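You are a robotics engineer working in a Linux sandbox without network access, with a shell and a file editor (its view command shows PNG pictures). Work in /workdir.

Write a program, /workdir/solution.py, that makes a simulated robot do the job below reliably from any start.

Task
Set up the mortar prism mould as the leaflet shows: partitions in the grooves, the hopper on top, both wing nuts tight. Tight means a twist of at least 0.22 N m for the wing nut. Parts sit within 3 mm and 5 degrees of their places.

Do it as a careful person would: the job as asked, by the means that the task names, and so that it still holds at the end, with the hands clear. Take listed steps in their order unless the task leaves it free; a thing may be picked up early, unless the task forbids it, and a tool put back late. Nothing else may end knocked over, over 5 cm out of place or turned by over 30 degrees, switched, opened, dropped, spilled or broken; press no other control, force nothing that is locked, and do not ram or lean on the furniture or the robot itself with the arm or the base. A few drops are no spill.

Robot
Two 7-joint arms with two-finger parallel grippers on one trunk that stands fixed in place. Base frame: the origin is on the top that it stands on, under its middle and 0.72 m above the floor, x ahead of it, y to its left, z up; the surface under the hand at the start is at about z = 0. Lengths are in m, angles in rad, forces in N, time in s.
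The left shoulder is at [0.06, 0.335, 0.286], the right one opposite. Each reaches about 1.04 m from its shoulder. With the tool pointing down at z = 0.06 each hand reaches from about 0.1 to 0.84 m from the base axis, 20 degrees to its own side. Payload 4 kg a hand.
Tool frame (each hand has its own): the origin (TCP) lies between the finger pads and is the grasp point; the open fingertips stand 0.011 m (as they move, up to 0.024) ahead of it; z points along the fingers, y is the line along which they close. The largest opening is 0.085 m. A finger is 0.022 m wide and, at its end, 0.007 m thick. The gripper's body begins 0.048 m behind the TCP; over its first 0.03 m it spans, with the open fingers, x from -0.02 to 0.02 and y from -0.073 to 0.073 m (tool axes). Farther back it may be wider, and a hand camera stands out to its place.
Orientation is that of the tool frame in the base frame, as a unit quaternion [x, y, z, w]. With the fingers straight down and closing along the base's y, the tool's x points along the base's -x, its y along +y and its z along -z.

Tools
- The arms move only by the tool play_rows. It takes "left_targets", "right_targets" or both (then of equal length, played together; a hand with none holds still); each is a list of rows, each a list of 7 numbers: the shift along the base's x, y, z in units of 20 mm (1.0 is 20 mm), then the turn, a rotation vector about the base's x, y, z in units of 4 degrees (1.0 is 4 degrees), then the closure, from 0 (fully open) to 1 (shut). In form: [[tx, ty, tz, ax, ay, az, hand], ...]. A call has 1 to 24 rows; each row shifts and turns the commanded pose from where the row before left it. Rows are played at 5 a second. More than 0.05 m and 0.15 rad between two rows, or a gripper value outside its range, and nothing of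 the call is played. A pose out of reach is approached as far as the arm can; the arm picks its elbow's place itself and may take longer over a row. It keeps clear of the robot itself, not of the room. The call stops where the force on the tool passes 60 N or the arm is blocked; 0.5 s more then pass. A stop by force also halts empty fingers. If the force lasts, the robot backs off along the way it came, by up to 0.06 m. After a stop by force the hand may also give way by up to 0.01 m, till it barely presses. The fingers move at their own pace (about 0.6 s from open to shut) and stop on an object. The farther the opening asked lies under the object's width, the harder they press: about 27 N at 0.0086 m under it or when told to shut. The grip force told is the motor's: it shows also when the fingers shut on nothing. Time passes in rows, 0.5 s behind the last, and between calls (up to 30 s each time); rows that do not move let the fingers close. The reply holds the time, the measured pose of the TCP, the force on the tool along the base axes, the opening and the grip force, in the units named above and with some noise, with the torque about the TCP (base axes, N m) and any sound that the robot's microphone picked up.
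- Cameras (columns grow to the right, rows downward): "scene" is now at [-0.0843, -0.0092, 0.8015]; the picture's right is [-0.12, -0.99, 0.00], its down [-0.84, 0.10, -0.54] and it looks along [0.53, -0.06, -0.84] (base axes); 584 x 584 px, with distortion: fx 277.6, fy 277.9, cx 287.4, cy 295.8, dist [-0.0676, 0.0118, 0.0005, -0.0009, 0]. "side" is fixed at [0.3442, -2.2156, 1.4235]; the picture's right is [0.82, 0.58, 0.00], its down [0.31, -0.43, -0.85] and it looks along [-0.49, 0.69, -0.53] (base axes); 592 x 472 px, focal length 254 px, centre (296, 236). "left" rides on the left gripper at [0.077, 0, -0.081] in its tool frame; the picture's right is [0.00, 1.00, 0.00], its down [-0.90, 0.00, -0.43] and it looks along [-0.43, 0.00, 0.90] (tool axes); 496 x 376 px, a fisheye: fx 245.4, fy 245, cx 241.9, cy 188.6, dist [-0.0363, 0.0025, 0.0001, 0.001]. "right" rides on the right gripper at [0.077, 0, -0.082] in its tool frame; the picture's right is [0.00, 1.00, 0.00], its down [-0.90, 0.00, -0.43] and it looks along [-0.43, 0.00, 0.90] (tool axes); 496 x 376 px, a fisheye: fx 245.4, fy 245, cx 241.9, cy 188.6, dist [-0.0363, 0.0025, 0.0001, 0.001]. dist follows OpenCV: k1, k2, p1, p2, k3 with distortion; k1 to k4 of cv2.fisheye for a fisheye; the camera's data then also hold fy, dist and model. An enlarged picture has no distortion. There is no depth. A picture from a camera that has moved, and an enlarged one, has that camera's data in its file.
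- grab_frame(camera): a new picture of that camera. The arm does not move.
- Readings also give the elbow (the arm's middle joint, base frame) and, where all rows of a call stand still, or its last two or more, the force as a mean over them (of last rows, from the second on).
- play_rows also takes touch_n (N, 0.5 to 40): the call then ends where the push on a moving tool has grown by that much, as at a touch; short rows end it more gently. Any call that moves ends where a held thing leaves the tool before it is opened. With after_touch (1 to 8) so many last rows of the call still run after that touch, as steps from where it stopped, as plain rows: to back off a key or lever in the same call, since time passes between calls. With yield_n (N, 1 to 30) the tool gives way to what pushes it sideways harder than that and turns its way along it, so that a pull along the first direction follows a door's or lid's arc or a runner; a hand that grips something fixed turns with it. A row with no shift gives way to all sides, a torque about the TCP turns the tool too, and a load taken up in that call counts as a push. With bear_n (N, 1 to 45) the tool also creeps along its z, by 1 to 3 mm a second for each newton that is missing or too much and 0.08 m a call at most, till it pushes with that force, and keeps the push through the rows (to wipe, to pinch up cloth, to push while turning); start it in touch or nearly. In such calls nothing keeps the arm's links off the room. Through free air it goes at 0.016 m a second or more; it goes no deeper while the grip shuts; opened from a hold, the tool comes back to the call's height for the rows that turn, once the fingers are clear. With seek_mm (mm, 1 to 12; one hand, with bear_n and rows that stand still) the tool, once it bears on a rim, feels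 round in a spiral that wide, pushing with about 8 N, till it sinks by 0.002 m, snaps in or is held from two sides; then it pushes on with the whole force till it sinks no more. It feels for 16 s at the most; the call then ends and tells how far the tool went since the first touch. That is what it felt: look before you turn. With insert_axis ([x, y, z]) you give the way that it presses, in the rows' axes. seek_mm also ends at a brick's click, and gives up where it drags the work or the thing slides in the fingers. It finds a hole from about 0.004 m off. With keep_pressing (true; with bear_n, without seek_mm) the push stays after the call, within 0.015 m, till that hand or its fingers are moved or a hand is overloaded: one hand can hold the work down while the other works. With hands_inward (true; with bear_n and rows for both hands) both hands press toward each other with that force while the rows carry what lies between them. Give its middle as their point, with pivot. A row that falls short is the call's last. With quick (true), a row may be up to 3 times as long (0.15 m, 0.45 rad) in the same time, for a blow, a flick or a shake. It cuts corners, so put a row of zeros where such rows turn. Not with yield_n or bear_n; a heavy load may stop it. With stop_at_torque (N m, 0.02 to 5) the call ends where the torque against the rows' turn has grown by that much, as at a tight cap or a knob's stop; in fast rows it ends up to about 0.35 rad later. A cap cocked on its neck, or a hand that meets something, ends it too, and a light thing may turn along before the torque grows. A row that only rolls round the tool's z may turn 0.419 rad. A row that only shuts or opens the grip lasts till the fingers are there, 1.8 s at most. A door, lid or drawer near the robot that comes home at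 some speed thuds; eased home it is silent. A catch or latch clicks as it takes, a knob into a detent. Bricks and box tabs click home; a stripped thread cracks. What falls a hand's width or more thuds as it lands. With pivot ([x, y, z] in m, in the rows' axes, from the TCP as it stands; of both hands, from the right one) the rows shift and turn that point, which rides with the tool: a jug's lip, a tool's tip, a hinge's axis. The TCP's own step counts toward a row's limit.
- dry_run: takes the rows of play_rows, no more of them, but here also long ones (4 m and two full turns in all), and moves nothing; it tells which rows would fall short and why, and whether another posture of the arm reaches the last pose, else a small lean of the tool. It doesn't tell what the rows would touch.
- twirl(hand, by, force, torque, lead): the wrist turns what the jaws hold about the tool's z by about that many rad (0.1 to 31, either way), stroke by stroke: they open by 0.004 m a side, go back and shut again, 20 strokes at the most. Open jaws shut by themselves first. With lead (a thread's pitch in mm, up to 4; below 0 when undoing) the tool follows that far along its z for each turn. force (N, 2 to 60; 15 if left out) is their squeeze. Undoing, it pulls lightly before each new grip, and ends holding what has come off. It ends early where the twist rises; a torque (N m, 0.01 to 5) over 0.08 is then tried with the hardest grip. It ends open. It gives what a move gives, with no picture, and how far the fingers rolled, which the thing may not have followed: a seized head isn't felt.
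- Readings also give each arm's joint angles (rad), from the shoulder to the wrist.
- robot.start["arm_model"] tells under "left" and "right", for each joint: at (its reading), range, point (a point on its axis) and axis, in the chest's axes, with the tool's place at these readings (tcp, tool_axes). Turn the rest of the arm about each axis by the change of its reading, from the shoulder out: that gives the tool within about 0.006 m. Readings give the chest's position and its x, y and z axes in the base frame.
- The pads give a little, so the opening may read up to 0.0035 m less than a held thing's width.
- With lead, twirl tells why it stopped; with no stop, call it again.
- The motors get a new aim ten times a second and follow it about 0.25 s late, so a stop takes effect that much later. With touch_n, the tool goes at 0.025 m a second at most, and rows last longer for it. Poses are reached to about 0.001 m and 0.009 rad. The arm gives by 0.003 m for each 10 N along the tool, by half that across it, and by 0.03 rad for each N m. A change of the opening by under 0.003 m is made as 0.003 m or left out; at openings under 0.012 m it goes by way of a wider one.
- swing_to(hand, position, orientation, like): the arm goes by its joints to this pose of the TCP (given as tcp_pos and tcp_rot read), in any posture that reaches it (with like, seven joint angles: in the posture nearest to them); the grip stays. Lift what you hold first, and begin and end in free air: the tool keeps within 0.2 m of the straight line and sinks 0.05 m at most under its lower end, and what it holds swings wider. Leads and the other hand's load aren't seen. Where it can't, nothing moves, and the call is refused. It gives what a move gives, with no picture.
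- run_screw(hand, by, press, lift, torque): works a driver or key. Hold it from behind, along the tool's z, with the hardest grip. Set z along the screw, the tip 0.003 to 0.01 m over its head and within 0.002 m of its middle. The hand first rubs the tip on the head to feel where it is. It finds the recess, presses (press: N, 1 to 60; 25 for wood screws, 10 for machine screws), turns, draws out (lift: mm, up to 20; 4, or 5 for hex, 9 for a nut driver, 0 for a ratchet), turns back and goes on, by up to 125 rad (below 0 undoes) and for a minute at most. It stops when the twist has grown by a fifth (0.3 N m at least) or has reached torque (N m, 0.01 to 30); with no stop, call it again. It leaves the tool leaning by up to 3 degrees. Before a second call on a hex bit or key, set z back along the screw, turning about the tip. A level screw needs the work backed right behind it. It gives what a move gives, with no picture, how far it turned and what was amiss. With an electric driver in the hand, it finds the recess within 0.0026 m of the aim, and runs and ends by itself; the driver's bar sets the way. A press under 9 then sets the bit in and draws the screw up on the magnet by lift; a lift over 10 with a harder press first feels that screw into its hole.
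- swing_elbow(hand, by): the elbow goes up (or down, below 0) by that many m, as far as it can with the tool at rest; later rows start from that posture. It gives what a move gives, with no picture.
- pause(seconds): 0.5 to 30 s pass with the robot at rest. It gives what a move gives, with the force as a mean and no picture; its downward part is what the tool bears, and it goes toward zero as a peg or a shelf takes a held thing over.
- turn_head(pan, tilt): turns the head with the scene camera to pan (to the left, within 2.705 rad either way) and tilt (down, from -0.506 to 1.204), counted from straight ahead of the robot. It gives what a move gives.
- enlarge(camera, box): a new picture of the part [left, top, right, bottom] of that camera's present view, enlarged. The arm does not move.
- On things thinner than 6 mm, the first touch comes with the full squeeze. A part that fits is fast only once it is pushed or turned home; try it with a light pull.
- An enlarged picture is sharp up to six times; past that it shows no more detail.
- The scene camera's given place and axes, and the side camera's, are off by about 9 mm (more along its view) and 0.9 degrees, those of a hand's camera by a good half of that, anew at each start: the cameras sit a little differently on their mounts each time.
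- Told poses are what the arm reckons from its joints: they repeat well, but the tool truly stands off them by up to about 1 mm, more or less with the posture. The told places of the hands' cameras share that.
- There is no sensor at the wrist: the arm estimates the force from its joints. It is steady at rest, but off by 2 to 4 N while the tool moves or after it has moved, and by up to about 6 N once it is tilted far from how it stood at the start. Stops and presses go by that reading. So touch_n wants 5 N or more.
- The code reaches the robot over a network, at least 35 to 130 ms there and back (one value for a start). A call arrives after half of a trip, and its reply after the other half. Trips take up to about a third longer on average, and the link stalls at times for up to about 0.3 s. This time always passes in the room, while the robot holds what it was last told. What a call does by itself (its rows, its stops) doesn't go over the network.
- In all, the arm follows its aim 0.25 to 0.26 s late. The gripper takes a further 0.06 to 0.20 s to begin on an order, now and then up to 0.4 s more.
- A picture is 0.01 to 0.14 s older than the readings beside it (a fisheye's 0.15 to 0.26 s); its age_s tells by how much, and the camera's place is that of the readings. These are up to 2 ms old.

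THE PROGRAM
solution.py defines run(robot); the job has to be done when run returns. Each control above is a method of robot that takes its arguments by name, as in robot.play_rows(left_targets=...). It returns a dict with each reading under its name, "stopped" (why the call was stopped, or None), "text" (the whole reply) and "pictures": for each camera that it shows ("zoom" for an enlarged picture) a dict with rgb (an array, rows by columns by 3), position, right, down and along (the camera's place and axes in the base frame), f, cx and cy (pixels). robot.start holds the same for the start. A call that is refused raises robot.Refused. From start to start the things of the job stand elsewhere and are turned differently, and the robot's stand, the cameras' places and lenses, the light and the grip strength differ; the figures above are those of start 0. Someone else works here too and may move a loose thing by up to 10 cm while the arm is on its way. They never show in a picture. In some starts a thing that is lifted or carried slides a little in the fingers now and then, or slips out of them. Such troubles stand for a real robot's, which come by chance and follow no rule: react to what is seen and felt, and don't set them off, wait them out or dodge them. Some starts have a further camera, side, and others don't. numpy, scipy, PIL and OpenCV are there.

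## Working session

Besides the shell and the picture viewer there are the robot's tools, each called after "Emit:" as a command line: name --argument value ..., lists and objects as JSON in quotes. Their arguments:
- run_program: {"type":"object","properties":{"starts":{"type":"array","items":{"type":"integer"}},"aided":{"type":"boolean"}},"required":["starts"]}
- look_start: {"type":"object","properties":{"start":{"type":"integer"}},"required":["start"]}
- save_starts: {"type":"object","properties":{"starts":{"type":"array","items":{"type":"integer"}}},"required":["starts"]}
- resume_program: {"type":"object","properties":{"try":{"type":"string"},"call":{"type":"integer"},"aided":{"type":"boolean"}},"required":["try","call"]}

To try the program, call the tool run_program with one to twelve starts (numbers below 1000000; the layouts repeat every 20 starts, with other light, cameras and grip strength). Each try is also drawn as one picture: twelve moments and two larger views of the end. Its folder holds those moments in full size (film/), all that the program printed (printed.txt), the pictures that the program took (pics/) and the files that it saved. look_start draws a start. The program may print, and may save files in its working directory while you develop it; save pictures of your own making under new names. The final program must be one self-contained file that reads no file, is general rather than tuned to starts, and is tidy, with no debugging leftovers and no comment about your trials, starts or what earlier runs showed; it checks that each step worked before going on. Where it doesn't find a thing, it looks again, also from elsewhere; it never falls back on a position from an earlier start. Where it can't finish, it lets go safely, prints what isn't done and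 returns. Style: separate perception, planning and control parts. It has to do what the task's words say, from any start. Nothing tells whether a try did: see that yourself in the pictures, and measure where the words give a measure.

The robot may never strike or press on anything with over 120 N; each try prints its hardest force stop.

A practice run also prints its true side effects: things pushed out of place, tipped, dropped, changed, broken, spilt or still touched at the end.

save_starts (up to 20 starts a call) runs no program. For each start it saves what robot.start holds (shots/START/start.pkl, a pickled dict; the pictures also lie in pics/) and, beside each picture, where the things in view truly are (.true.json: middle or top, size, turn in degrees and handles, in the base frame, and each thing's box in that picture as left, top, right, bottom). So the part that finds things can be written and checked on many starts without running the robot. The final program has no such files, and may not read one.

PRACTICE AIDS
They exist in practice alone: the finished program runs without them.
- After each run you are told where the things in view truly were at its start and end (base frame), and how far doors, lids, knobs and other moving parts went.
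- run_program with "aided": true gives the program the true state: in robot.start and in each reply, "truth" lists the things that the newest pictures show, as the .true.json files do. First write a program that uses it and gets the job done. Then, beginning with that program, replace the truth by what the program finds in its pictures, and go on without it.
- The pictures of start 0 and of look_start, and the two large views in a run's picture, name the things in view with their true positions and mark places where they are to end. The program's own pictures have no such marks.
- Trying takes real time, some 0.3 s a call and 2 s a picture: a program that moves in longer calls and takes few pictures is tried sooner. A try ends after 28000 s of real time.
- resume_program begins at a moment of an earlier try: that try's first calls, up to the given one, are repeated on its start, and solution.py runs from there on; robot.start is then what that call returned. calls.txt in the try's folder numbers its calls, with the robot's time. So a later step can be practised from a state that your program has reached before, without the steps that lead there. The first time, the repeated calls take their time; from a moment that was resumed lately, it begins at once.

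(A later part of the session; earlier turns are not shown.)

```bash
cd /workdir/dev; cat src/h_parts.py src/i_askew.py
```

```text
def colour_share(views, colour, points):
    """For a two-dimensional array of points, the share of the views that show a colour there."""
    votes = np.zeros((*points.shape[:2], 2))
    for view in views:
        layers = np.dstack([getattr(view.colours, colour) & view.clear, view.clear]).astype(np.float32)
        steepness = (view.eye[2] - points[..., 2]) / np.linalg.norm(points - view.eye, axis=2)
        votes += steepness[..., None] ** 4 * sample(layers, view.project(points))
    return (votes[..., 0] / (votes[..., 1] + 0.02)).astype(np.float32)


class ColourSlice:
    """A slice through the room at some height over the ground, with each cell's share of a colour.

    The views agree only where a surface of that colour truly lies at that height.
    """

    STEP = 0.002

    def __init__(self, views, colour, height, base, solids):
        xs, ys = np.arange(-0.05, 0.8, self.STEP), np.arange(-0.8, 0.8, self.STEP)
        self.cells = np.stack(np.broadcast_arrays(xs[:, None], ys[None], height), axis=2)
        self.cells[..., 2] += ground_at(base, self.cells)
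        self.share, self.base, self.solids = colour_share(views, colour, self.cells), base, solids

    def vacant(self, point):
        return within_reach(point) and self.solids.gaps(point[None] - 0.006 * Z).min() > 3 * MM

    def bars(self, length, width, least=0.35):
        """Level frames of the bars of about that size, with x along them, the clearest first."""
        size = int(np.hypot(*self.share.shape))
        middle = np.array(self.share.shape[::-1]) / 2
        along, across = round(length / self.STEP) | 1, round(width / self.STEP) | 1
        flank, end = across // 2 + 4, along // 2 + 6
        peaks = []
        for angle in np.arange(0, 180, 3.0):
            M = cv2.getRotationMatrix2D(tuple(middle), angle, 1.0)
            M[:, 2] += size / 2 - middle
            turned = cv2.warpAffine(self.share, M, (size, size))
            strip, cap = cv2.blur(turned, (3, along)), cv2.blur(turned, (across, 5))
            score = (cv2.blur(turned, (across, along))
                     - 0.5 * (np.roll(strip, flank, axis=1) + np.roll(strip, -flank, axis=1))
                     - 0.1 * (np.roll(cap, end, axis=0) + np.roll(cap, -end, axis=0)))
            back = cv2.invertAffineTransform(M)
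            for row, column in np.argwhere((score > least) & (score >= cv2.dilate(score, disc(3)))):
                y, x = back @ (column, row, 1) * self.STEP + self.cells[0, 0, [1, 0]]
                peaks.append((score[row, column], x, y, np.arctan2(back[0, 1], back[1, 1])))
        frames, taken = [], Solids()
        spine = np.linspace(-0.45, 0.45, 31)[:, None] * length * X
        for _, x, y, yaw in sorted(peaks, reverse=True):
            frame = flat_pose(x, y, self.cells[0, 0, 2] + ground_at(self.base, (x, y, 0)), yaw)
            if self.vacant(frame[:3, 3]) and taken.gaps(apply(frame, spine)).min(initial=1) > 4 * MM:
                frames.append(frame)
                taken += box(-length / 2, length / 2, -width / 2, width / 2, -1, 1).at(frame)
        return frames


def nearest_views(views, place, count=4):
    """The views that show a place from nearest."""
    showing = [view for view in views if view.sees(place[None])[0]]
    return sorted(showing, key=lambda view: np.linalg.norm(view.eye - place))[:count]


def top_match(views, plate):
    """How well a plate's top face fills a patch of steel, with none round it: 1 at best."""
    hx, hy, hz = np.abs(plate.rest.shape.points).max(axis=0)
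    xs, ys = np.linspace(4 * MM - hx, hx - 4 * MM, 40), np.linspace(2.5 * MM - hy, hy - 2.5 * MM, 20)
    lines = [lattice(xs, [b * (hy + out)], [hz]) for out in (-2 * MM, 2.5 * MM) for b in (-1, 1)]
    lines += [lattice([-hx - out, hx + out], ys, [hz]) for out in (-3 * MM, 4 * MM)]
    shares = colour_share(views, "steel", apply(plate.frame, lines))
    return float(shares.mean(axis=1) @ (0.25, 0.25, -0.25, -0.25, 0.5, -0.5))


def plate_guesses(frame, lying, ground):
    """Every way in which a plate could make a bar at that frame."""
    return [Thing(kind, rest, flat_pose(*frame[:2, 3], ground + rest.height, yaw_of(frame) + yaw), 0, ground)
            for kind in (PARTITION, END_PLATE) for rest in kind.rests if rest.name == lying
            for yaw in np.arange(0, rest.period - 1, np.pi)]


def find_level_plates(views, base, fixed):
    groups, plates = [], []
    for lying, height, width in (("upright", PLATE_HEIGHT + 2.5 * MM, 0.009), ("flat", 0.012, 0.037)):
        bars = ColourSlice(views, "steel", height, base, fixed).bars(0.166, width)
        groups += [plate_guesses(frame, lying, ground_at(base, frame[:3, 3])) for frame in bars]
    for rivals in groups:
        others = fixed + union(other[0].solids for other in groups if other is not rivals)
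        near = nearest_views(views, rivals[0].place)
        fits = [rival.fitted(near, 0.006, others) for rival in rivals]
        for fit in fits:
            fit.score = (fit.score + top_match(near, fit)) / 2
        plates.append(max(fits, key=lambda fit: fit.score))
    return plates


def best_fit(views, rivals, reach, others):
    """Fit the likelier of the silhouette matches to the edges, and keep the best by both measures."""
    rivals = sorted(rivals, key=lambda rival: -rival.score)
    rivals = [rival for rival in rivals[:5] if rival.score > rivals[0].score - 0.12]
    fits = [rival.fitted(views, reach, others) for rival in rivals]
    for fit, rival in zip(fits, rivals):
        fit.score = (2 * fit.score + rival.score) / 3
    return max(fits, key=lambda fit: fit.score, default=None)


def find_coloured(views, kind, base, others, ground=None):
    """The hoppers, sleeves or nuts that at least two views agree on; on the bench or base plate, or at a given height."""
    sightings = [poses for view in views for poses in find_by_colour(view, kind, ground, base) if poses[0].score > 0.5]
    sightings = [poses for poses in sightings if others.gaps(poses[0].place[None] + 0.01 * Z).min() > 3 * MM]
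    sightings.sort(key=lambda poses: -poses[0].score)
    size, found = np.abs(kind.shape.points[:, :2]).max(), []
    while sightings and len(found) < kind.count + 3:
        first = sightings[0][0]
        agreeing = [poses for poses in sightings if distance(poses[0].frame, first.frame) < 0.4 * size + 0.007]
        sightings = [poses for poses in sightings if distance(poses[0].frame, first.frame) > size + 0.007]
        if len(agreeing) > 1:
            rivals = [thing for poses in agreeing[:2] for thing in poses[:3]]
            found.append(best_fit(nearest_views(views, first.place), rivals, 0.003 + 0.03 * size, others))
    return found


def apart(things):
    """The things without those that are poorer sightings of another."""
    return [thing for thing in things
            if not any(other.score > thing.score and distance(other.frame, thing.frame) < 0.018 for other in things)]


def find_parts(views, base, fixed, wanted, mishaps):
    """The loose parts. Of look-alikes, those near the base plate are taken to be its own."""

    def likeliest(found):
        def merit(thing):
            return thing.score - max(distance(thing.frame, base.frame) - 0.5, 0)

        found = sorted((thing for thing in found if merit(thing) > 0.48), key=merit, reverse=True)
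        return [thing for kind in PARTS for thing in [t for t in found if t.kind is kind][:wanted[kind] + 1]]

    plates = wanted[END_PLATE] + wanted[PARTITION]
    things = likeliest(find_plates(views, base, fixed, plates, mishaps)) if plates else []
    for kind in (HOPPER, SLEEVE, NUT):
        others = fixed + union(thing.solids for thing in things)
        found = find_coloured(views, kind, base, others) if wanted[kind] else []
        if kind is HOPPER and wanted[kind] and mishaps and all(thing.score < SURE for thing in found):
            found += filter(None, [find_fallen_hopper(views, others)])
        if kind in SMALL_PARTS and mishaps and sum(thing.score > SURE for thing in found) < wanted[kind]:
            found = apart(found + [thing for ground in LEDGES for thing in find_coloured(views, kind, base, others, ground)
                                   if borne(thing, others) and not on_bare_bench(views, thing)])
        things += likeliest(found)[:wanted[kind]]
    return things


def recognise_plate(view, thing, others):
    """A plate as a close view shows it. It may be of the other kind, lean, or have been pushed along."""
    def best_of(rivals):
        fits = [rival.fitted([view], 0.01, others).fitted([view], 0.003, others) for rival in rivals]
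        return max(fits, key=lambda fit: fit.score + 0.03 * (fit.kind is thing.kind) - 0.08 * (fit.rest.name == "askew"))

    def in_any_way(plate):
        turns = (PARTITION, np.eye(4)), (END_PLATE, np.eye(4)), (END_PLATE, HALF_TURN)
        found = best_of([plate] + plate_guesses(plate.frame, plate.rest.name, plate.ground))
        if found.score < CERTAIN or found.rest.name == "askew":
            found = best_of([found] + [askew(kind, found.pose @ S @ turn(X, lean * DEG)) for kind, S in turns for lean in (0, -15, 15)])
        return found

    found = in_any_way(thing)
    if found.score < CERTAIN:
        pushed = best_of(Thing(thing.kind, thing.rest, thing.frame @ shift(along * MM), 0, thing.ground) for along in range(-60, 61, 12))
        found = max(found, in_any_way(pushed), key=lambda fit: fit.score - distance(fit.frame, thing.frame))
    return found


def recognise(view, thing, others):
    """A thing as a close view shows it, or None if it is not about where it was."""
    kind, frame = thing.kind, thing.frame
    if kind in THICKNESS:
        found = recognise_plate(view, thing, others)
    elif kind is HOPPER:
        found = thing.fitted([view], 0.01, others).fitted([view], 0.003, others)
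    else:
        near = [poses for poses in find_by_colour(view, kind, thing.ground) if distance(poses[0].frame, frame) < 0.03]
        rivals = min(near, key=lambda poses: distance(poses[0].frame, frame), default=[])
        found = best_fit([view], rivals, 0.002, others)
        found = found and found.fitted([view], 0.001, others)
    return found if found and found.score > 0.5 else None


def fit_held(views, kind, guess, tool, others, jolted=False):
    """The fit of a part in the jaws, where it may have slid down or swung between the pads.

    A partition is seen edge on, which tells little of its swing; unless jolted, it is taken to be as it was grasped.
    """
    across = tool[:3, 1]
    level = unit(np.cross(across, Z))
    pads = pose(guess[:3, 3], np.c_[level, across, np.cross(level, across)])
    in_pads = inverse(pads) @ guess
    shape = Group([(kind.shape, in_pads)])
    swings = jolted or kind is not PARTITION
    sideways = 3 * MM if jolted or kind in (END_PLATE, HOPPER) else MM
    sigma = [sideways, MM, 4 * MM, 0.012, 0.1 if swings else 0.002, 0.05 if kind is NUT else 0.012]
    starts = [lifted(pads, -sunk * MM) for sunk in (0, 4, 8, 12)]
    if kind is NUT and tilt_of(guess) < 0.2:
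        starts += [start @ turn(Z, yaw * DEG) for start in starts for yaw in (-22, 22)]
        sigma[5] = 0.3
    fits = [fit_shape(views, shape, start, sigma, 0.002, others, prior=pads) for start in starts]
    if jolted or swings and max(fit.support for fit in fits) < 0.75:
        starts = [lifted(pads, -sunk * MM) @ turn(Y, angle * DEG) for angle in (-5, 5, -10, 10, -15, 15) for sunk in (-4, 0, 5)]
        fits += [fit_shape(views, shape, start, sigma, 0.003, others, prior=pads) for start in starts]
    best = max(fits, key=lambda fit: fit.support * min(fit.count / (0.7 * fits[0].count + 1), 1) - 4 * distance(fit.pose, pads))
    best = fit_shape(views, shape, best.pose, sigma, 0.0015, others, prior=pads)
    best.pose = best.pose @ in_pads
    return best


def fit_offered(view, kind, guess, others):
    """The fit of a plate that the other hand holds out by its edges; it may have slid or rolled there."""
    sigma = [5 * MM, 4 * MM, 3 * MM, 0.15, 0.03, 0.06]
    starts = [lifted(guess, -sunk * MM) @ turn(X, roll * DEG) for sunk in (0, 5) for roll in (0, -15, 15, -30, 30)]
    fits = [fit_shape([view], kind.shape, start, sigma, 0.004, others, prior=guess) for start in starts]
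    return max(fits, key=lambda fit: fit.support - 0.2 * angle_between(fit.pose, guess))


def fit_mould(views, scene, guess, others):
    """The frame of the base plate, by all that shows of the mould as it stands."""
    sigma = [MM, MM, 0.5 * MM, 0.002, 0.002, 0.005]
    fit = fit_shape(views, scene.mould(), guess, sigma, 0.002, others)
    return fit.pose if fit.support > 0.4 else guess


def misfit(kind, part, seat):
    """How far a part is from its seat: in place, and in turn."""
    if kind in SMALL_PARTS:
        return distance(part, seat), min(tilt_of(part), np.pi - tilt_of(part))
    return distance(part, seat), min(angle_between(part @ S, seat) for S in symmetries(kind, flips=True))


def find_seated(views, scene, frame, slot, guesses):
    """The part that sits right in a slot, or None; and its pose for these views' arm, whose `frame` of the base plate is given."""
    kind = slot.kind
    frame = fit_mould(views, scene, frame, kind.shape.solids.at(guesses[0]))
    back, others = scene.base.frame @ inverse(frame), scene.mould().solids.at(frame)
    sigma = [1.5 * MM, 1.5 * MM, MM, 0.01, 0.01, 0.2 if kind is NUT else 0.01]
    fit = max((fit_shape(views, kind.shape, guess, sigma, 0.003, others) for guess in guesses), key=lambda fit: fit.support)
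    thing = standing(kind, back @ fit.pose)
    off, turned = misfit(kind, thing.pose, scene.seat(slot))
    say('  seated?', kind.name, round(fit.support, 2), fit.count)
    return thing if fit.support > 0.5 and off < 3.5 * MM + NUT_TRAVEL * (kind is NUT) and turned < 3 * DEG else None, fit.pose


# ======================================================================
# Perception: parts that have fallen and lie askew
# ======================================================================

SURE, CERTAIN, FALL_REACH = 0.7, 0.83, 0.22


class ColourField:
    """For one view, how far points show outside the patches of a colour (below 0: inside)."""

    def __init__(self, view, colour):
        mask = getattr(view.colours, colour)
        outside, inside = (ndimage.distance_transform_edt(~(m & view.clear)) for m in (mask, ~mask))
        self.view, self.layers = view, np.dstack([outside - inside, view.clear]).astype(np.float32)

    def at(self, poses, points):
        """For each pose and each point that it carries: that distance in m, and whether the point shows."""
        placed = points @ poses[:, :3, :3].transpose(0, 2, 1) + poses[:, None, :3, 3]
        pixels, shows = np.moveaxis(sample(self.layers, self.view.project(placed)), 2, 0)
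        return pixels * np.linalg.norm(poses[:, None, :3, 3] - self.view.eye, axis=2) / self.view.f[0], shows


def plate_match(fields, kind, poses, blur):
    """How well a plate at each pose explains the patches of steel: 1 at best.

    Only the faces that mirror the ceiling look like steel; the others take the colour of what they stand on.
    """
    half, normals = np.abs(kind.shape.points).max(axis=0), np.array([Y, Z, -Y, -Z])
    corners = normals + np.roll(normals, -1, axis=0)
    points = half * np.concatenate([corners[:, None] + np.linspace(-0.9, 0.9, 6)[:, None] * X,
                                    normals[:, None] + np.array([-1, 1, -0.8, -0.3, 0.3, 0.8])[:, None] * X], axis=1)
    faces = normals @ poses[:, :3, :3].transpose(0, 2, 1)
    gain, total = 0, 0
    for field in fields:
        sight = unit(field.view.eye - poses[:, None, :3, 3])
        facing = (faces * sight).sum(axis=2)
        bright = (facing > 0.1) & (2 * facing * faces[..., 2] - sight[..., 2] > 0.1)
        off, shows = (a.reshape(len(poses), 4, -1) for a in field.at(poses, points.reshape(-1, 3)))
        weights = np.repeat(np.dstack([bright ^ np.roll(bright, -1, axis=1), 3 * bright, bright]), (6, 2, 4), axis=2) * shows
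        off[..., 8:] = np.maximum(off[..., 8:], 0)
        gain += (weights * (np.exp(-0.5 * (off / blur) ** 2) - 0.5 * (off > 2 * blur))).sum(axis=(1, 2))
        total += weights.sum(axis=(1, 2))
    return gain / np.maximum(total, 8 * len(fields))


def hopper_match(fields, kind, poses, blur):
    """The share of a hopper at each pose that shows within the patches of its colour."""
    votes = [field.at(poses, kind.spheres.centres[::6]) for field in fields]
    gain = sum(shows * np.exp(-0.5 * (np.maximum(off, 0) / blur) ** 2) for off, shows in votes)
    return gain.mean(axis=1) / np.maximum(sum(shows for _, shows in votes).mean(axis=1), 0.4 * len(fields))


def climb(match, start, spread):
    """The pose near `start` that matches best, and its match. `spread` is for the shifts in the base's axes and the turns in its own."""
    random, middle, spread = np.random.default_rng(0), np.zeros(6), np.diag(spread)
    for blur in np.geomspace(6 * MM, 1.5 * MM, 8):
        steps = middle + random.standard_normal((160, 6)) @ spread
        poses = np.tile(start, (len(steps), 1, 1))
        poses[:, :3, 3] += steps[:, :3]
        poses[:, :3, :3] = start[:3, :3] @ Rotation.from_rotvec(steps[:, 3:]).as_matrix()
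        scores = match(poses, blur)
        best = steps[np.argsort(-scores)[:20]]
        middle = best.mean(axis=0)
        spread = np.linalg.cholesky(np.cov(best.T) + 0.15 * spread.T @ spread).T
    return scores.max(), poses[scores.argmax()]


def askew(kind, part, score=0.0):
    """The thing for a part at any pose."""
    frame = flat_pose(*part[:3, 3], yaw_of(part))
    rest = Rest("askew", kind.shape, inverse(frame) @ part, part[2, 3], 2 * np.pi, (4 * MM, 0.12, 0.04))
    return Thing(kind, rest, frame, score)


def fit_askew(views, kind, starts, spread, others):
    """The part that shows near one of the starts, in whatever way it lies."""
    fields = [ColourField(view, kind.colour or "steel") for view in views]

    def match(poses, blur):
        placed = kind.spheres.centres[::9] @ poses[:, :3, :3].transpose(0, 2, 1) + poses[:, None, :3, 3]
        sunk = np.minimum(near.gaps(placed.reshape(-1, 3)).min(axis=0).reshape(len(poses), -1), 0).mean(axis=1)
        return (hopper_match if kind is HOPPER else plate_match)(fields, kind, poses, blur) + sunk / (2 * MM)

    near = BENCH + others.only(others.gaps(starts[0][None, :3, 3])[:, 0] < 0.15)
    peaks = sorted((climb(match, start, spread) for start in starts), key=lambda peak: -peak[0])
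    fits = [askew(kind, part @ S).fitted(views, 0.005, others) for score, part in peaks[:4] if score > peaks[0][0] - 0.15
            for S in (np.eye(4), turn(Z, np.pi))[:1 + (kind is END_PLATE)]]
    fits = [askew(kind, fit.pose, (fit.score + match(fit.pose[None], 2 * MM)[0]) / 2) for fit in fits]
    return max(fits, key=lambda fit: fit.score)


def unexplained(views, points, solids):
    """The share of the lines of sight through the points that meet none of the solids on their way to the bench."""
    eyes = [view.eye for view in views]
    return np.mean([~solids.hide(eye + (points - eye) * eye[2] / (eye[2] - points[:, 2:]), eye) for eye in eyes])


def find_fallen_plates(views, base, fixed, sure, mishaps):
    """Plates in any attitude, other than the sure ones, near the places of the mishaps."""
    found, spine = [], np.linspace(-0.07, 0.07, 8)[:, None] * X
    for height in (0.012, 0.03, 0.05, 0.08):
        others = fixed + union(plate.solids for plate in sure + [plate for plate in found if plate.score > SURE])
        pale = above_base(others, base).grown(5 * MM)
        for frame in ColourSlice(views, "steel", height, base, others).bars(0.166, 0.028, 0.3):
            near = nearest_views(views, frame[:3, 3], 6)
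            if (np.linalg.norm((mishaps - frame[:3, 3])[:, :2], axis=1).min() < FALL_REACH
                    and unexplained(near, apply(frame, spine), pale) > 0.2):
                starts = [lifted(frame, -0.006) @ turn(X, roll) for roll in np.arange(8) * np.pi / 8]
                found += [fit_askew(near, kind, starts, [0.012, 0.012, 0.012, 0.15, 0.12, 0.1], others) for kind in THICKNESS]
    return found


def above_base(solids, base):
    return solids.only(solids.gaps(base.place[None] + BASE_TOP / 2 * Z)[:, 0] > 0)


def find_plates(views, base, fixed, count, mishaps):
    """The plates that stand or lie level and, where there are too few of them after a mishap, those that lie askew."""
    level = find_level_plates(views, base, fixed)
    sure = [plate for plate in level if plate.score > SURE]
    fallen = find_fallen_plates(views, base, fixed, sure, np.array(mishaps)) if mishaps and len(sure) < count else []
    plates = []
    for plate in sorted(level + fallen, key=lambda plate: -plate.score - 0.05 * (plate in level)):
        others = above_base(fixed, base) + union(other.solids for other in plates)
        middles = apply(plate.pose, plate.kind.spheres.centres)
        if ((others.gaps(middles).min(axis=0) < 0).mean() < 0.2 and (plate in level or borne(plate, others)
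                and unexplained(nearest_views(views, plate.place, 6), middles, others.grown(3 * MM)) > 0.15)):
            plates.append(plate)
    return [askew(plate.kind, plate.pose, plate.score) if propped(plate) else plate for plate in plates]


def propped(plate):
    """Whether a plate that was fitted as lying flat rests on something other than the ground."""
    return plate.rest.name == "flat" and (plate.place[2] > plate.ground + plate.rest.height + 3 * MM or tilt_of(plate.frame) > 0.08)


def find_fallen_hopper(views, others):
    """The hopper in any attitude and at any height, or None."""
    sightings = [(poses[0], view.eye) for view in views for poses in find_by_colour(view, HOPPER)]
    sightings = sorted(sightings, key=lambda sighting: -sighting[0].score)[:3]
    starts = [moved(thing.frame, (eye - thing.place) * height / eye[2]) for thing, eye in sightings for height in (0.01, 0.05, 0.09)]
    if starts:
        return fit_askew(nearest_views(views, starts[0][:3, 3], 6), HOPPER, starts, [0.02, 0.02, 0.02, 0.25, 0.2, 0.15], others)
    return None


def on_bare_bench(views, thing):
    """Whether the bench top shows round a small part, at the height of its underside."""
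    ring = [turn(Z, angle)[:3, 0] * 0.03 + (*thing.place[:2], thing.ground) for angle in np.arange(24) * np.pi / 12]
    return thing.ground < BASE_TOP and colour_share(views, "bench", np.array([ring])).mean() > 0.3


def borne(thing, others):
    """Whether something can bear the thing: the bench, low clutter or one of the other solids."""
    return thing.points[:, 2].min() < 0.02 or others.gaps(thing.points).min() < 4 * MM
```

```bash
cd /workdir/dev; cat src/r_scene.py src/s_plan.py
```

```text
# ======================================================================
# Planning: the scene, the leaflet's steps, and ways to hold each part
# ======================================================================

BENCH = box(-1, 2, -2, 2, -1, 0)
HALF_TURN = turn(Z, np.pi)
TIPPING_TILT = 33 * DEG


class Slot:
    """A part's place in the base plate's frame. From `depth` above it the part can touch the mould."""

    def __init__(self, kind, seat, depth):
        self.kind, self.seat, self.depth = kind, seat, depth
        self.thing, self.tight = None, False

    @property
    def done(self):
        return bool(self.thing) and (self.tight or self.kind is not NUT)

    @property
    def gap(self):
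        """How far a nut on its stud is above its sleeve."""
        return self.thing.pose[2, 3] - SLEEVE_TOP


def leaflet_steps():
    plates, rim = BASE_TOP + PLATE_HEIGHT / 2, BASE_TOP + PLATE_HEIGHT
    ears = rim + EAR_THICKNESS
    return [[Slot(END_PLATE, turn(Z, yaw) @ shift(0, -PIN_Y, plates), PIN_TOP - BASE_TOP) for yaw in (0, np.pi)],
            [Slot(PARTITION, flat_pose(x, 0, plates, np.pi / 2), PLATE_HEIGHT) for x in GROOVES],
            [Slot(HOPPER, flat_pose(0, 0, rim, np.pi / 2), STUD_TOP - rim)],
            [Slot(SLEEVE, shift(0, y, ears + SLEEVE_HEIGHT / 2), STUD_TOP - ears) for y in (-STUD_Y, STUD_Y)],
            [Slot(NUT, shift(0, y, STUD_TOP - 4 * MM), 4 * MM) for y in (-STUD_Y, STUD_Y)]]


class Scene:
    """What is known of the room, the base plate, the loose parts and those set in their slots."""

    def __init__(self):
        self.room, self.base, self.things = Solids(), None, []
        self.steps, self.failures, self.mishaps = leaflet_steps(), [], []
        self.spots, self.elbow_room = np.empty((0, 3)), np.empty(0)

    @property
    def slots(self):
        return [slot for step in self.steps for slot in step]

    def vacant(self, kind):
        return [slot for slot in self.slots if slot.kind is kind and not slot.thing]

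    def open_slots(self):
        """The unfinished slots of the leaflet's first unfinished step."""
        return next(filter(None, ([slot for slot in step if not slot.done] for step in self.steps)), [])

    def assembled(self):
        return [self.base] + [slot.thing for slot in self.slots if slot.thing]

    def wanted(self):
        return {kind: len(self.vacant(kind)) for kind in PARTS}

    def fixed(self):
        return self.room + union(thing.solids for thing in self.assembled())

    def obstacles(self, without=None):
        return self.fixed() + union(thing.solids for thing in self.things if thing is not without)

    def mould(self):
        """All that is assembled, as one shape in the base plate's frame."""
        back = inverse(self.base.frame)
        return Group([(thing.kind.shape, back @ thing.pose) for thing in self.assembled()])

    def seat(self, slot):
        """Where the slot's part has to go. Partitions follow the end plates, which have play on their pins."""
        seat = self.base.frame @ slot.seat
        if slot.kind is PARTITION:
            ends = []
            for plate in (other.thing for other in self.steps[0]):
                grooves = apply(plate.pose, [(x, 0, 0) for x in GROOVES])
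                ends.append(grooves[np.linalg.norm(grooves - seat[:3, 3], axis=1).argmin()])
            way = ends[1] - ends[0]
            seat = flat_pose(*np.mean(ends, axis=0)[:2], seat[2, 3], np.arctan2(way[1], way[0]))
        return seat

    def way_round(self, start, end):
        """Places to pass between two others, so that a small part is not carried over the mould's open cells."""
        cells = box(-0.1, 0.1, -0.105, 0.105, -1, 1).at(self.base.frame)
        corners = apply(self.base.frame, lattice([-0.125, 0.125], [-0.135, 0.135], [0]))
        ways = [np.array([start, *via, end]) * (1, 1, 0) for count in range(3) for via in itertools.permutations(corners, count)]
        ways = [way for way in ways if not any(cells.hide(b[None], a)[0] for a, b in zip(way, way[1:]))]
        return min(ways, key=lambda way: np.linalg.norm(np.diff(way, axis=0), axis=1).sum(), default=[])[1:-1]

    def bare_round(self, points):
        """How far the bare bench top reaches round the points, at the least."""
        nearest = np.linalg.norm(self.spots[:, None, :2] - points[::1 + len(points) // 40, :2], axis=2).argmin(axis=0)
        return self.elbow_room[nearest].min()

    def bareness(self, place):
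        """How far the bare bench top reaches round the spots near a place, on average."""
        return self.elbow_room[np.linalg.norm(self.spots[:, :2] - place[:2], axis=1) < 0.06].mean()

    def replace(self, thing, other=None):
        self.things = [t for t in self.things if t is not thing] + [other] * bool(other)

    def supposing(self, thing, other):
        """This scene with one loose thing put in another's stead."""
        scene = copy.copy(self)
        scene.replace(thing, other)
        return scene

    def when_due(self, kind):
        """This scene as it will be when the turn of that kind of part has come."""
        scene = copy.copy(self)
        scene.steps = [[copy.copy(slot) for slot in step] for step in self.steps]
        for slot in itertools.takewhile(lambda slot: slot.kind is not kind, scene.slots):
            slot.thing = slot.thing or standing(slot.kind, scene.seat(slot))
            scene.things = [thing for thing in scene.things if thing.kind is not slot.kind]
        return scene


def standing(kind, part):
    """The thing for an upright part at that pose."""
    rest = kind.rests[0]
    frame = part @ inverse(rest.lay)
    return Thing(kind, rest, frame, 1.0, frame[2, 3] - rest.height)


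def symmetries(kind, flips=False):
    """The turns that leave a part looking the same; with `flips`, also those that stand it on its head."""
    count = {END_PLATE: 1, SLEEVE: 12}.get(kind, 2)
    turns = [turn(Z, 2 * np.pi * i / count) for i in range(count)]
    return turns + [S @ turn(Y, np.pi) for S in turns if flips and kind not in (HOPPER, NUT)]


class Grip:
    """A way to hold a part. `contact` is the middle of the pads' touch, with the tool's axes, in the part's frame.

    The pads cover the length `bite` of the part, and `width` of it lies between them. Where the hand cannot
    set the part down upright, `tipped` stands it on its rim, so near upright that it rights itself when let go.
    """

    def __init__(self, contact, bite, width, cost=0.0, rolls=(0,)):
        self.contact, self.bite, self.width, self.cost, self.rolls = contact, bite, width, cost, rolls
        self.tool, self.tipped = self.rolled(0), None

    @property
    def across(self):
        """Whether the jaws close along the part's z, as on the edges of a plate."""
        return bool(abs(self.contact[2, 1]) > 0.7)

    def rolled(self, roll):
        """The tool's pose; with a roll about the part's x, the closing jaws tip the part to suit them."""
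        centre = pose(self.contact[:3, 3])
        tip = shift(0, 0, self.bite / 2 - tip_ahead(self.width))
        return centre @ turn(X, roll) @ inverse(centre) @ self.contact @ tip


def from_above(x, top, bite, width, pitch, cost, rolls=(0,)):
    contact = shift(x, 0, top - bite / 2 * np.cos(pitch)) @ DOWN @ turn(Y, pitch)
    return Grip(contact, bite, width, cost + abs(pitch) / (30 * DEG), rolls)


def grips_for(kind):
    """The grips in which a part can be set into the mould."""
    pitches = np.array([0, -12, 12, -25, 25, -35, 35]) * DEG
    if kind is HOPPER:
        return [from_above(0, HOPPER_HEIGHT, 0.018, 0.056, pitch, 0) for pitch in pitches[:5]]
    if kind is SLEEVE:
        return [from_above(0, SLEEVE_HEIGHT / 2, bite, 2 * SLEEVE_RADIUS, pitch, 200 * (0.016 - bite))
                for bite in (0.016, 0.010) for pitch in (*pitches, -50 * DEG, 50 * DEG)]
    if kind is NUT:
        return [from_above(0, HUB_HEIGHT, 0.010, 2 * HUB_RADIUS, 0, 0)]
    rolls = np.array([0, -10, 10, -18, 18, -26, 26, -34, 34, -42, 42]) * DEG
    grips = [from_above(x, PLATE_HEIGHT / 2, bite, THICKNESS[kind], pitch, 120 * (abs(x) + 0.02 - bite), rolls)
             for x in ((0, -0.012, 0.012) if kind is PARTITION else (0,))
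             for bite in (0.020, 0.014) for pitch in pitches]
    turned = [Grip(HALF_TURN @ grip.contact, grip.bite, grip.width, grip.cost, rolls) for grip in grips]
    return grips + turned * (kind is END_PLATE)


def edge_grips(kind):
    """Grips for a plate that lies on a face: across its whole width, with the tool rolled against it if need be."""
    half_thick, half_wide, grips = THICKNESS[kind] / 2, PLATE_HEIGHT / 2, []
    for x, pitch, roll, bite, face in itertools.product(
            (0.016, -0.016, 0, 0.03, -0.03), np.array([0, -12, 12]) * DEG, np.array([0, -6, 6, -15, 15, -28, 28]) * DEG,
            (2 * half_thick - 1.5 * MM, 6 * MM, 4 * MM), (np.eye(4), HALF_TURN)[:1 + (kind is END_PLATE)]):
        sine, cosine = abs(np.sin(roll)), np.cos(roll)
        contact = (face @ turn(X, -np.pi / 2) @ shift(x) @ DOWN @ turn(X, roll) @ turn(Y, pitch)
                   @ shift(0, 0, half_wide * sine - half_thick * cosine + bite / 2))
        cost = 60 * abs(abs(x) - 0.016) + 4 * abs(pitch) + 6 * abs(roll) + 500 * (2 * half_thick - bite)
        grips.append(Grip(contact, bite, 2 * (half_wide * cosine + half_thick * sine), cost))
    return grips


def end_grips(kind):
    """Deep grips near the ends of a standing plate, where a pull has leverage."""
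    return [from_above(x, PLATE_HEIGHT / 2, 0.024, THICKNESS[kind], pitch * DEG, 60 * (0.072 - abs(x)))
            for x in (0.072, -0.072, 0.055, -0.055, 0.04, -0.04) for pitch in (0, -12, 12, -25, 25, -35, 35)]


def taking_grips(kind):
    """Grips on the faces of a plate that the other hand holds out, off its middle to make room for both."""
    return [from_above(x, PLATE_HEIGHT / 2, 0.018, THICKNESS[kind], pitch * DEG, 120 * abs(x))
            for x in np.arange(-0.04, 0.041, 0.0025) for pitch in (0, -12, 12)]


def tipping_grips(kind):
    """Grips for a small part on its side: on the rims of its end faces or, for a sleeve, across its barrel."""
    length, radius, middle = (HUB_HEIGHT, HUB_RADIUS, HUB_HEIGHT / 2) if kind is NUT else (SLEEVE_HEIGHT, SLEEVE_RADIUS, 0)
    axis, grips = shift(0, 0, middle) @ turn(X, np.pi / 2), []
    bite, rolls = 4 * MM, np.array([0, -8, 8, -16, 16]) * DEG
    for pitch in (0, -10, 10, -25, 25):
        contact = axis @ turn(Y, pitch * DEG) @ shift(0, 0, bite / 2 - radius)
        grips += [Grip(contact @ side, bite, length, abs(pitch) / 20 + (kind is SLEEVE), rolls) for side in (np.eye(4), HALF_TURN)]
    for lean in (12, 0, 22) * (kind is SLEEVE):
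        contact = shift(0, 0, 0.003) @ turn(Y, (90 - lean) * DEG) @ DOWN @ shift(0, 0, -0.001)
        grips += [Grip(contact @ side, 0.010, 2 * radius, abs(lean - 12) / 30, rolls) for side in (np.eye(4), HALF_TURN)]
    for grip in grips:
        out = -grip.tool[:3, 2]
        level = unit(out * (1, 1, 0))
        rim = pose((middle - length / 2) * Z - radius * level)
        grip.tipped = rim @ turn(np.cross(level, Z), TIPPING_TILT - np.arcsin(out[2])) @ inverse(rim)
    return grips


# ======================================================================
# Planning: picking and placing
# ======================================================================

APPROACH = 0.065
AMPLE_GAP, LEAST_GAP = 5 * MM, 1.5 * MM
CLUTTER_HEIGHT = 0.035
STROKE = np.pi
MOST_LEAN, OFFER_TILT, HANDS_APART = 58 * DEG, 45 * DEG, 8 * MM


def backed(tool, by=APPROACH):
    return tool @ shift(0, 0, -by)


def lifted(T, by=APPROACH):
    return moved(T, by * Z)


def stroke(tool):
    """The poses through which the tool turns a nut, with some to spare."""
    return [tool @ turn(Z, share * STROKE) for share in (0.55, 1.1)]


class Stance:
    """A tool pose at which to close or open the jaws, the opening that leaves the most room, and the way out."""

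    def __init__(self, tool, opening, way, cost=0.0):
        self.tool, self.opening, self.way, self.cost = tool, opening, way, cost


def find_stance(solids, part, grip, roll, way):
    """The stance for a grip on a part at that pose, reached along `way`; None if the hand has no room."""
    tool = part @ grip.rolled(roll)
    shut = gripper_spheres(grip.width)
    if tool[2, 2] > -0.6 or (carried(shut, [tool])[0, :, 2] - shut.radii).min() < 1.2 * MM:
        return None
    least = body_gap(solids, shut, [tool]).min()
    if least < LEAST_GAP:
        return None
    poses = [way(tool, by) for by in (0, 0.012, 0.03, APPROACH)]
    width, options = grip.width * np.cos(roll) + grip.bite * abs(np.sin(roll)), []
    for play in (0.008, 0.005, 0.0035, 0.0025):
        opening = round(width + 2 * play, 3)
        gap = body_gap(solids, gripper_spheres(opening), poses).min()
        options.append((min(gap, least, 0.8 * play, AMPLE_GAP), opening))
        if gap > 0.8 * play:
            break
    gap, opening = max(options)
    return Stance(tool, opening, way, 3 * abs(roll) + 4 * (1 - gap / AMPLE_GAP)) if gap >= LEAST_GAP else None


class Transfer:
    """One arm takes a thing in a grip, and sets it into a slot or lays it down as `result`."""

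    def __init__(self, arm, thing, grip, pick, place, cost):
        self.arm, self.thing, self.grip, self.pick, self.place, self.cost = arm, thing, grip, pick, place, cost
        self.slot, self.result = None, None


def cheapest(plans):
    return min((plan for plan in plans if plan), key=lambda plan: plan.cost, default=None)


class Planner:
    """Plans the next move of a part, for any of the given arms."""

    def __init__(self, scene, arms):
        self.scene, self.arms, self.narrow = scene, arms, False

    def able(self, arm, thing, poses):
        """Whether the arm can lead its tool through the poses while the other arm is parked."""
        solids = BENCH + self.scene.obstacles(thing)
        router = Router(arm.kinematics, solids, arm.other.parked_body, gripper_spheres(0.03))
        if self.narrow:
            router.narrow()
        return len(router.postures(poses[0], poses[1:])) > 0

    def near(self, place, without):
        solids = self.scene.obstacles(without)
        return solids.only(solids.gaps(place[None])[:, 0] < 0.3)

    @staticmethod
    def picks(solids, thing, grip):
        for S in symmetries(thing.kind, flips=True):
            lean = tilt_of(thing.pose @ S @ grip.tool @ DOWN) if grip.across else tilt_of(thing.pose @ S)
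            if thing.kind in THICKNESS and lean > MOST_LEAN:
                continue
            for roll in grip.rolls[:None if thing.rest.name == "upright" else 7]:
                stance = find_stance(solids, thing.pose @ S, grip, roll, backed)
                if stance:
                    yield stance
                    if stance.cost < 3 * abs(roll) + 0.5:
                        break

    def strain(self, arm, pick, place, turning=False):
        """The cost of reaching far, of turning the wrist far or near to its limit, and of doing again what went wrong."""
        shoulder = arm.kinematics.shoulder
        rolls = [wrap(yaw_of(T) - np.arctan2(*(T[:2, 3] - shoulder[:2])[::-1])) for T in (pick, place)]
        reach = sum(np.linalg.norm(T[:2, 3] - shoulder[:2]) for T in (pick, place))
        at_hand = distance(backed(pick), arm.pose) < 0.03 and angle_between(pick, arm.pose) < 0.2
        wrist = 0.15 * abs(rolls[0] - rolls[1]) + 0.1 * sum(np.abs(rolls)) + turning * abs(wrap(rolls[1] - STROKE / 2))
        failed = sum((plan.arm is arm) + 2 * (angle_between(plan.pick.tool, pick) < 0.15)
                     for plan in self.scene.failures if distance(plan.pick.tool, pick) < 0.03)
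        return 2 * reach + distance(pick, place) + wrist + failed - 0.5 * at_hand

    def placing(self, solids, goal, grip):
        """The stance for setting a part down at the goal, or None."""
        if grip.tipped is None:
            return find_stance(solids, goal, grip, 0, lifted)
        tool, opening = goal @ grip.tipped @ grip.tool, grip.width + (5 * MM if grip.across else 0.012)
        hand, poses = gripper_spheres(opening), [tool, backed(tool, 0.02), backed(tool), lifted(tool, 0.02)]
        centres = apply(tool, hand.centres)
        low = centres[centres[:, 2] - hand.radii < CLUTTER_HEIGHT]
        if body_gap(solids, hand, poses).min() < AMPLE_GAP or self.scene.bare_round(low) < 0.015:
            return None
        return Stance(tool, opening, backed)

    def transfer(self, thing, grips, goals, depth=0.0, turning=False):
        """The cheapest way to bring a thing to one of the goals and to turn it there, or None."""
        at_pick, at_place = self.near(thing.place, thing), self.near(goals[0][:3, 3], thing)

        @functools.cache
        def can_pick(arm, pick):
            return self.able(arm, thing, [backed(pick.tool), pick.tool, lifted(pick.tool)])

        @functools.cache
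        def can_place(arm, place):
            then = stroke(place.tool) if turning else [place.way(place.tool)]
            return self.able(arm, thing, [lifted(place.tool, APPROACH + depth), place.tool, *then])

        best = None
        for grip in sorted(grips, key=lambda grip: grip.cost):
            if best and best.cost < grip.cost + 1.2:
                break
            places = [place for place in (self.placing(at_place, goal, grip) for goal in goals) if place]
            plans = [Transfer(arm, thing, grip, pick, place,
                              grip.cost + pick.cost + place.cost + self.strain(arm, pick.tool, place.tool, turning))
                     for pick in (self.picks(at_pick, thing, grip) if places else ())
                     for place in places for arm in self.arms]
            plans = sorted((plan for plan in plans if not best or plan.cost < best.cost), key=lambda plan: plan.cost)
            best = next((p for p in plans if can_pick(p.arm, p.pick) and can_place(p.arm, p.place)), best)
        return best

    def into_slot(self, thing):
        """The transfer of a thing into a vacant slot, or None."""
        kind, plans = thing.kind, []
        if thing.rest.name != "upright" and kind is not HOPPER:
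            return None
        for slot in self.scene.vacant(kind)[:1 if kind is PARTITION else 2]:
            turns = [turn(Z, yaw) for yaw in np.arange(8) * np.pi / 4] if kind is NUT else symmetries(kind)
            goals = [self.scene.seat(slot) @ S for S in turns]
            plans.append(self.transfer(thing, grips_for(kind), goals, slot.depth, kind is NUT))
            if plans[-1]:
                plans[-1].slot = slot
        return cheapest(plans)

    @staticmethod
    def carrying(thing):
        """The grips in which a thing can be carried to a resting place."""
        return (tipping_grips if thing.kind in SMALL_PARTS and thing.rest.name != "upright" else grips_for)(thing.kind)

    def graspable(self, thing, worst=np.inf):
        solids = self.near(thing.place, thing)
        return any(pick.cost + grip.cost < worst and self.able(arm, thing, [backed(pick.tool), pick.tool])
                   for grip in self.carrying(thing) for pick in self.picks(solids, thing, grip) for arm in self.arms)

    def resting_places(self, thing, flat=False):
        """The thing as it could stand, or lie flat, on the bare bench or base plate; handy places first."""
        scene, solids, rest = self.scene, self.scene.obstacles(thing), thing.kind.rests[flat]
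        seats = np.array([scene.seat(slot)[:3, 3] for slot in scene.vacant(thing.kind)[:1] if thing.kind is not PARTITION]
                         or [scene.base.place])
        spots, room = scene.spots[scene.elbow_room > 0.045], scene.elbow_room[scene.elbow_room > 0.045]
        way = np.linalg.norm(spots - seats[0], axis=1) + 0.5 * np.linalg.norm(spots - thing.place, axis=1)
        cramped = sum(np.maximum(0.24 - np.linalg.norm((spots - arm.kinematics.shoulder)[:, :2], axis=1), 0) for arm in self.arms)
        spots = spots[np.argsort(way + 3 * (np.maximum(0.2 - spots[:, 0], 0) + cramped) - 4 * np.minimum(room, 0.08))]
        gap = 0.045 if thing.kind in SMALL_PARTS else 0.025
        tried = []
        for spot in [scene.base.place] * (thing.kind is END_PLATE) + list(spots):
            if not within_reach(spot) or any(np.linalg.norm(spot - other) < 0.04 for other in tried):
                continue
            tried.append(spot)
            ground = ground_at(scene.base, spot)
            standing_out = solids.only(solids.corners()[..., 2].max(axis=1) > ground + MM)
            for yaw in yaw_of(thing.frame) + np.array([0, 1, -1, 2, -2, 3, -3, 4]) * np.pi / 4:
                there = Thing(thing.kind, rest, flat_pose(*spot[:2], ground + rest.lowest, yaw), 1.0, ground)
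                if standing_out.gaps(there.points).min() > gap and (ground or scene.bare_round(there.points) > 0.025):
                    yield there
            if len(tried) > 60:
                return

    def staging(self, thing, helpers):
        """A transfer to a resting place from which the helpers can set the thing into its slot, or None."""
        turns = symmetries(thing.kind) if thing.kind is SLEEVE else [np.eye(4)]
        for there in self.resting_places(thing) if self.graspable(thing) else ():
            plan = self.transfer(thing, self.carrying(thing), [there.pose @ S for S in turns])
            if plan and Planner(self.scene.supposing(thing, there).when_due(thing.kind), helpers).into_slot(there):
                plan.result = there
                return plan
        return None

    def putting_away(self, arm, thing, grip):
        """A transfer that lays a thing, which the arm holds already, in a resting place; or None."""
        flat = grip.across and thing.kind in THICKNESS
        for there in self.resting_places(thing, flat):
            if flat and (there.pose @ grip.tool)[2, 2] > 0:
                there = askew(thing.kind, there.pose @ HALF_TURN)
            place = self.placing(self.near(there.place, thing), there.pose, grip)
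            if place and self.able(arm, thing, [lifted(place.tool), place.tool, place.way(place.tool)]):
                plan = Transfer(arm, thing, grip, None, place, place.cost)
                plan.result = there
                return plan
        return None

    def tightening(self, slot):
        """The transfer that takes a nut on its stud and only turns it, or None."""
        scene = copy.copy(self.scene)
        scene.steps = [[other for other in step if other is not slot] for step in scene.steps]
        solids = Planner(scene, self.arms).near(slot.thing.place, None)
        grip = grips_for(NUT)[0]
        nut = standing(NUT, flat_pose(*self.scene.seat(slot)[:2, 3], SLEEVE_TOP + MM, yaw_of(slot.thing.pose)))
        plans = [Transfer(arm, nut, grip, pick, pick, self.strain(arm, pick.tool, pick.tool, True))
                 for pick in self.picks(solids, nut, grip) for arm in self.arms]
        for plan in plans:
            plan.slot = slot
        return cheapest(p for p in plans if self.able(p.arm, None, [backed(p.pick.tool), p.pick.tool, *stroke(p.pick.tool)]))

    def taking(self, thing, grips):
        """The cheapest transfer that only takes a thing, or None."""
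        solids, best = self.near(thing.place, thing), None
        for grip in sorted(grips, key=lambda grip: grip.cost):
            if best and best.cost < grip.cost + 3:
                break
            plans = [Transfer(arm, thing, grip, pick, None, grip.cost + pick.cost / 2 + self.strain(arm, pick.tool, pick.tool))
                     for pick in self.picks(solids, thing, grip) for arm in self.arms]
            best = cheapest([best] + [p for p in plans if (not best or p.cost < best.cost)
                                      and self.able(p.arm, thing, [backed(p.pick.tool), p.pick.tool, lifted(p.pick.tool)])])
        return best

    def loosenings(self, thing):
        """The transfers that take a plate by an end; first by the one that juts out over the bare bench."""
        if thing.kind not in THICKNESS or thing.place[2] > PLATE_HEIGHT + RACK_HEIGHT:
            return []
        plans = [self.taking(thing, [grip for grip in end_grips(thing.kind) if grip.contact[0, 3] * side > 0]) for side in (-1, 1)]
        return sorted(filter(None, plans), key=lambda plan: plan.cost - 600 * self.scene.bareness(plan.pick.tool[:3, 3]))

    def taking_over(self, giver, tool, links):
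        """The other arm's transfer for the plate that the giver holds out, with its tool and links there; or None."""
        taker, kind, solids = giver.other, giver.held.kind, BENCH + self.scene.obstacles()
        part, opening = tool @ giver.held.in_tool, round(THICKNESS[kind] + 0.018, 3)
        hand = gripper_spheres(opening) + gripper_spheres(THICKNESS[kind])
        jaws = (gripper_spheres(PLATE_HEIGHT) + gripper_spheres(PLATE_HEIGHT + 0.012)).at(tool)
        router = Router(taker.kinematics, solids, links, gripper_spheres(opening))
        for grip in sorted(taking_grips(kind), key=lambda grip: grip.cost):
            for S in symmetries(PARTITION, flips=True):
                T = part @ S @ grip.tool
                if (T[2, 2] < -0.4 and sphere_gap(carried(hand, [T, backed(T, 0.03)]), hand.radii, jaws.centres, jaws.radii).min()
                        > HANDS_APART and len(router.postures(backed(T), [T]))):
                    if kind is END_PLATE and S[1, 1] < 0:
                        grip = Grip(HALF_TURN @ grip.contact, grip.bite, grip.width)
                    return Transfer(taker, standing(kind, T @ inverse(grip.tool)), grip, Stance(T, opening, backed), None, grip.cost)
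        return None

    def offers(self, giver):
        """Tool poses at which the giver can hold out its plate, aslant, so that the other arm can take it by its faces."""
        side, (x, y, _) = np.sign(giver.kinematics.shoulder[1]), self.scene.base.place
        router = Router(giver.kinematics, BENCH + self.scene.obstacles(), Spheres([-X], 0), giver.hand())
        for aside, height, ahead, yaw in itertools.product((0.22, -0.22, 0), (0.14, 0.19), (0.03, 0.1), (0, np.pi)):
            part = shift(x + ahead, y + aside, height) @ turn(X, -side * OFFER_TILT) @ DOWN @ turn(Z, yaw)
            roll = np.arcsin(giver.held.in_tool[2, 2]) * np.sign(giver.held.in_tool[1, 2])
            tool = part @ turn(X, roll / 2)
            postures = router.postures(tool, [backed(tool)]) if router.hand_gap([tool])[0] > 0.03 else ()
            if len(postures):
                centres, radii, _ = link_spheres(giver.kinematics, postures[:1])
                if self.taking_over(giver, tool, Spheres(centres[0], radii)):
                    yield tool

    def next_move(self, things, helpers):
        """A move for one of the things: straight into a slot if possible, else to a resting place or to the other hand."""
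        fallen = [thing for thing in things if thing.kind in THICKNESS and thing.rest.name != "upright"]
        for self.narrow in (False, True):
            plan = (cheapest(self.into_slot(thing) for thing in things)
                    or next(filter(None, (self.staging(thing, helpers) for thing in things)), None)
                    or cheapest(self.taking(thing, edge_grips(thing.kind)) for thing in fallen))
            if plan:
                return plan
        return None
```

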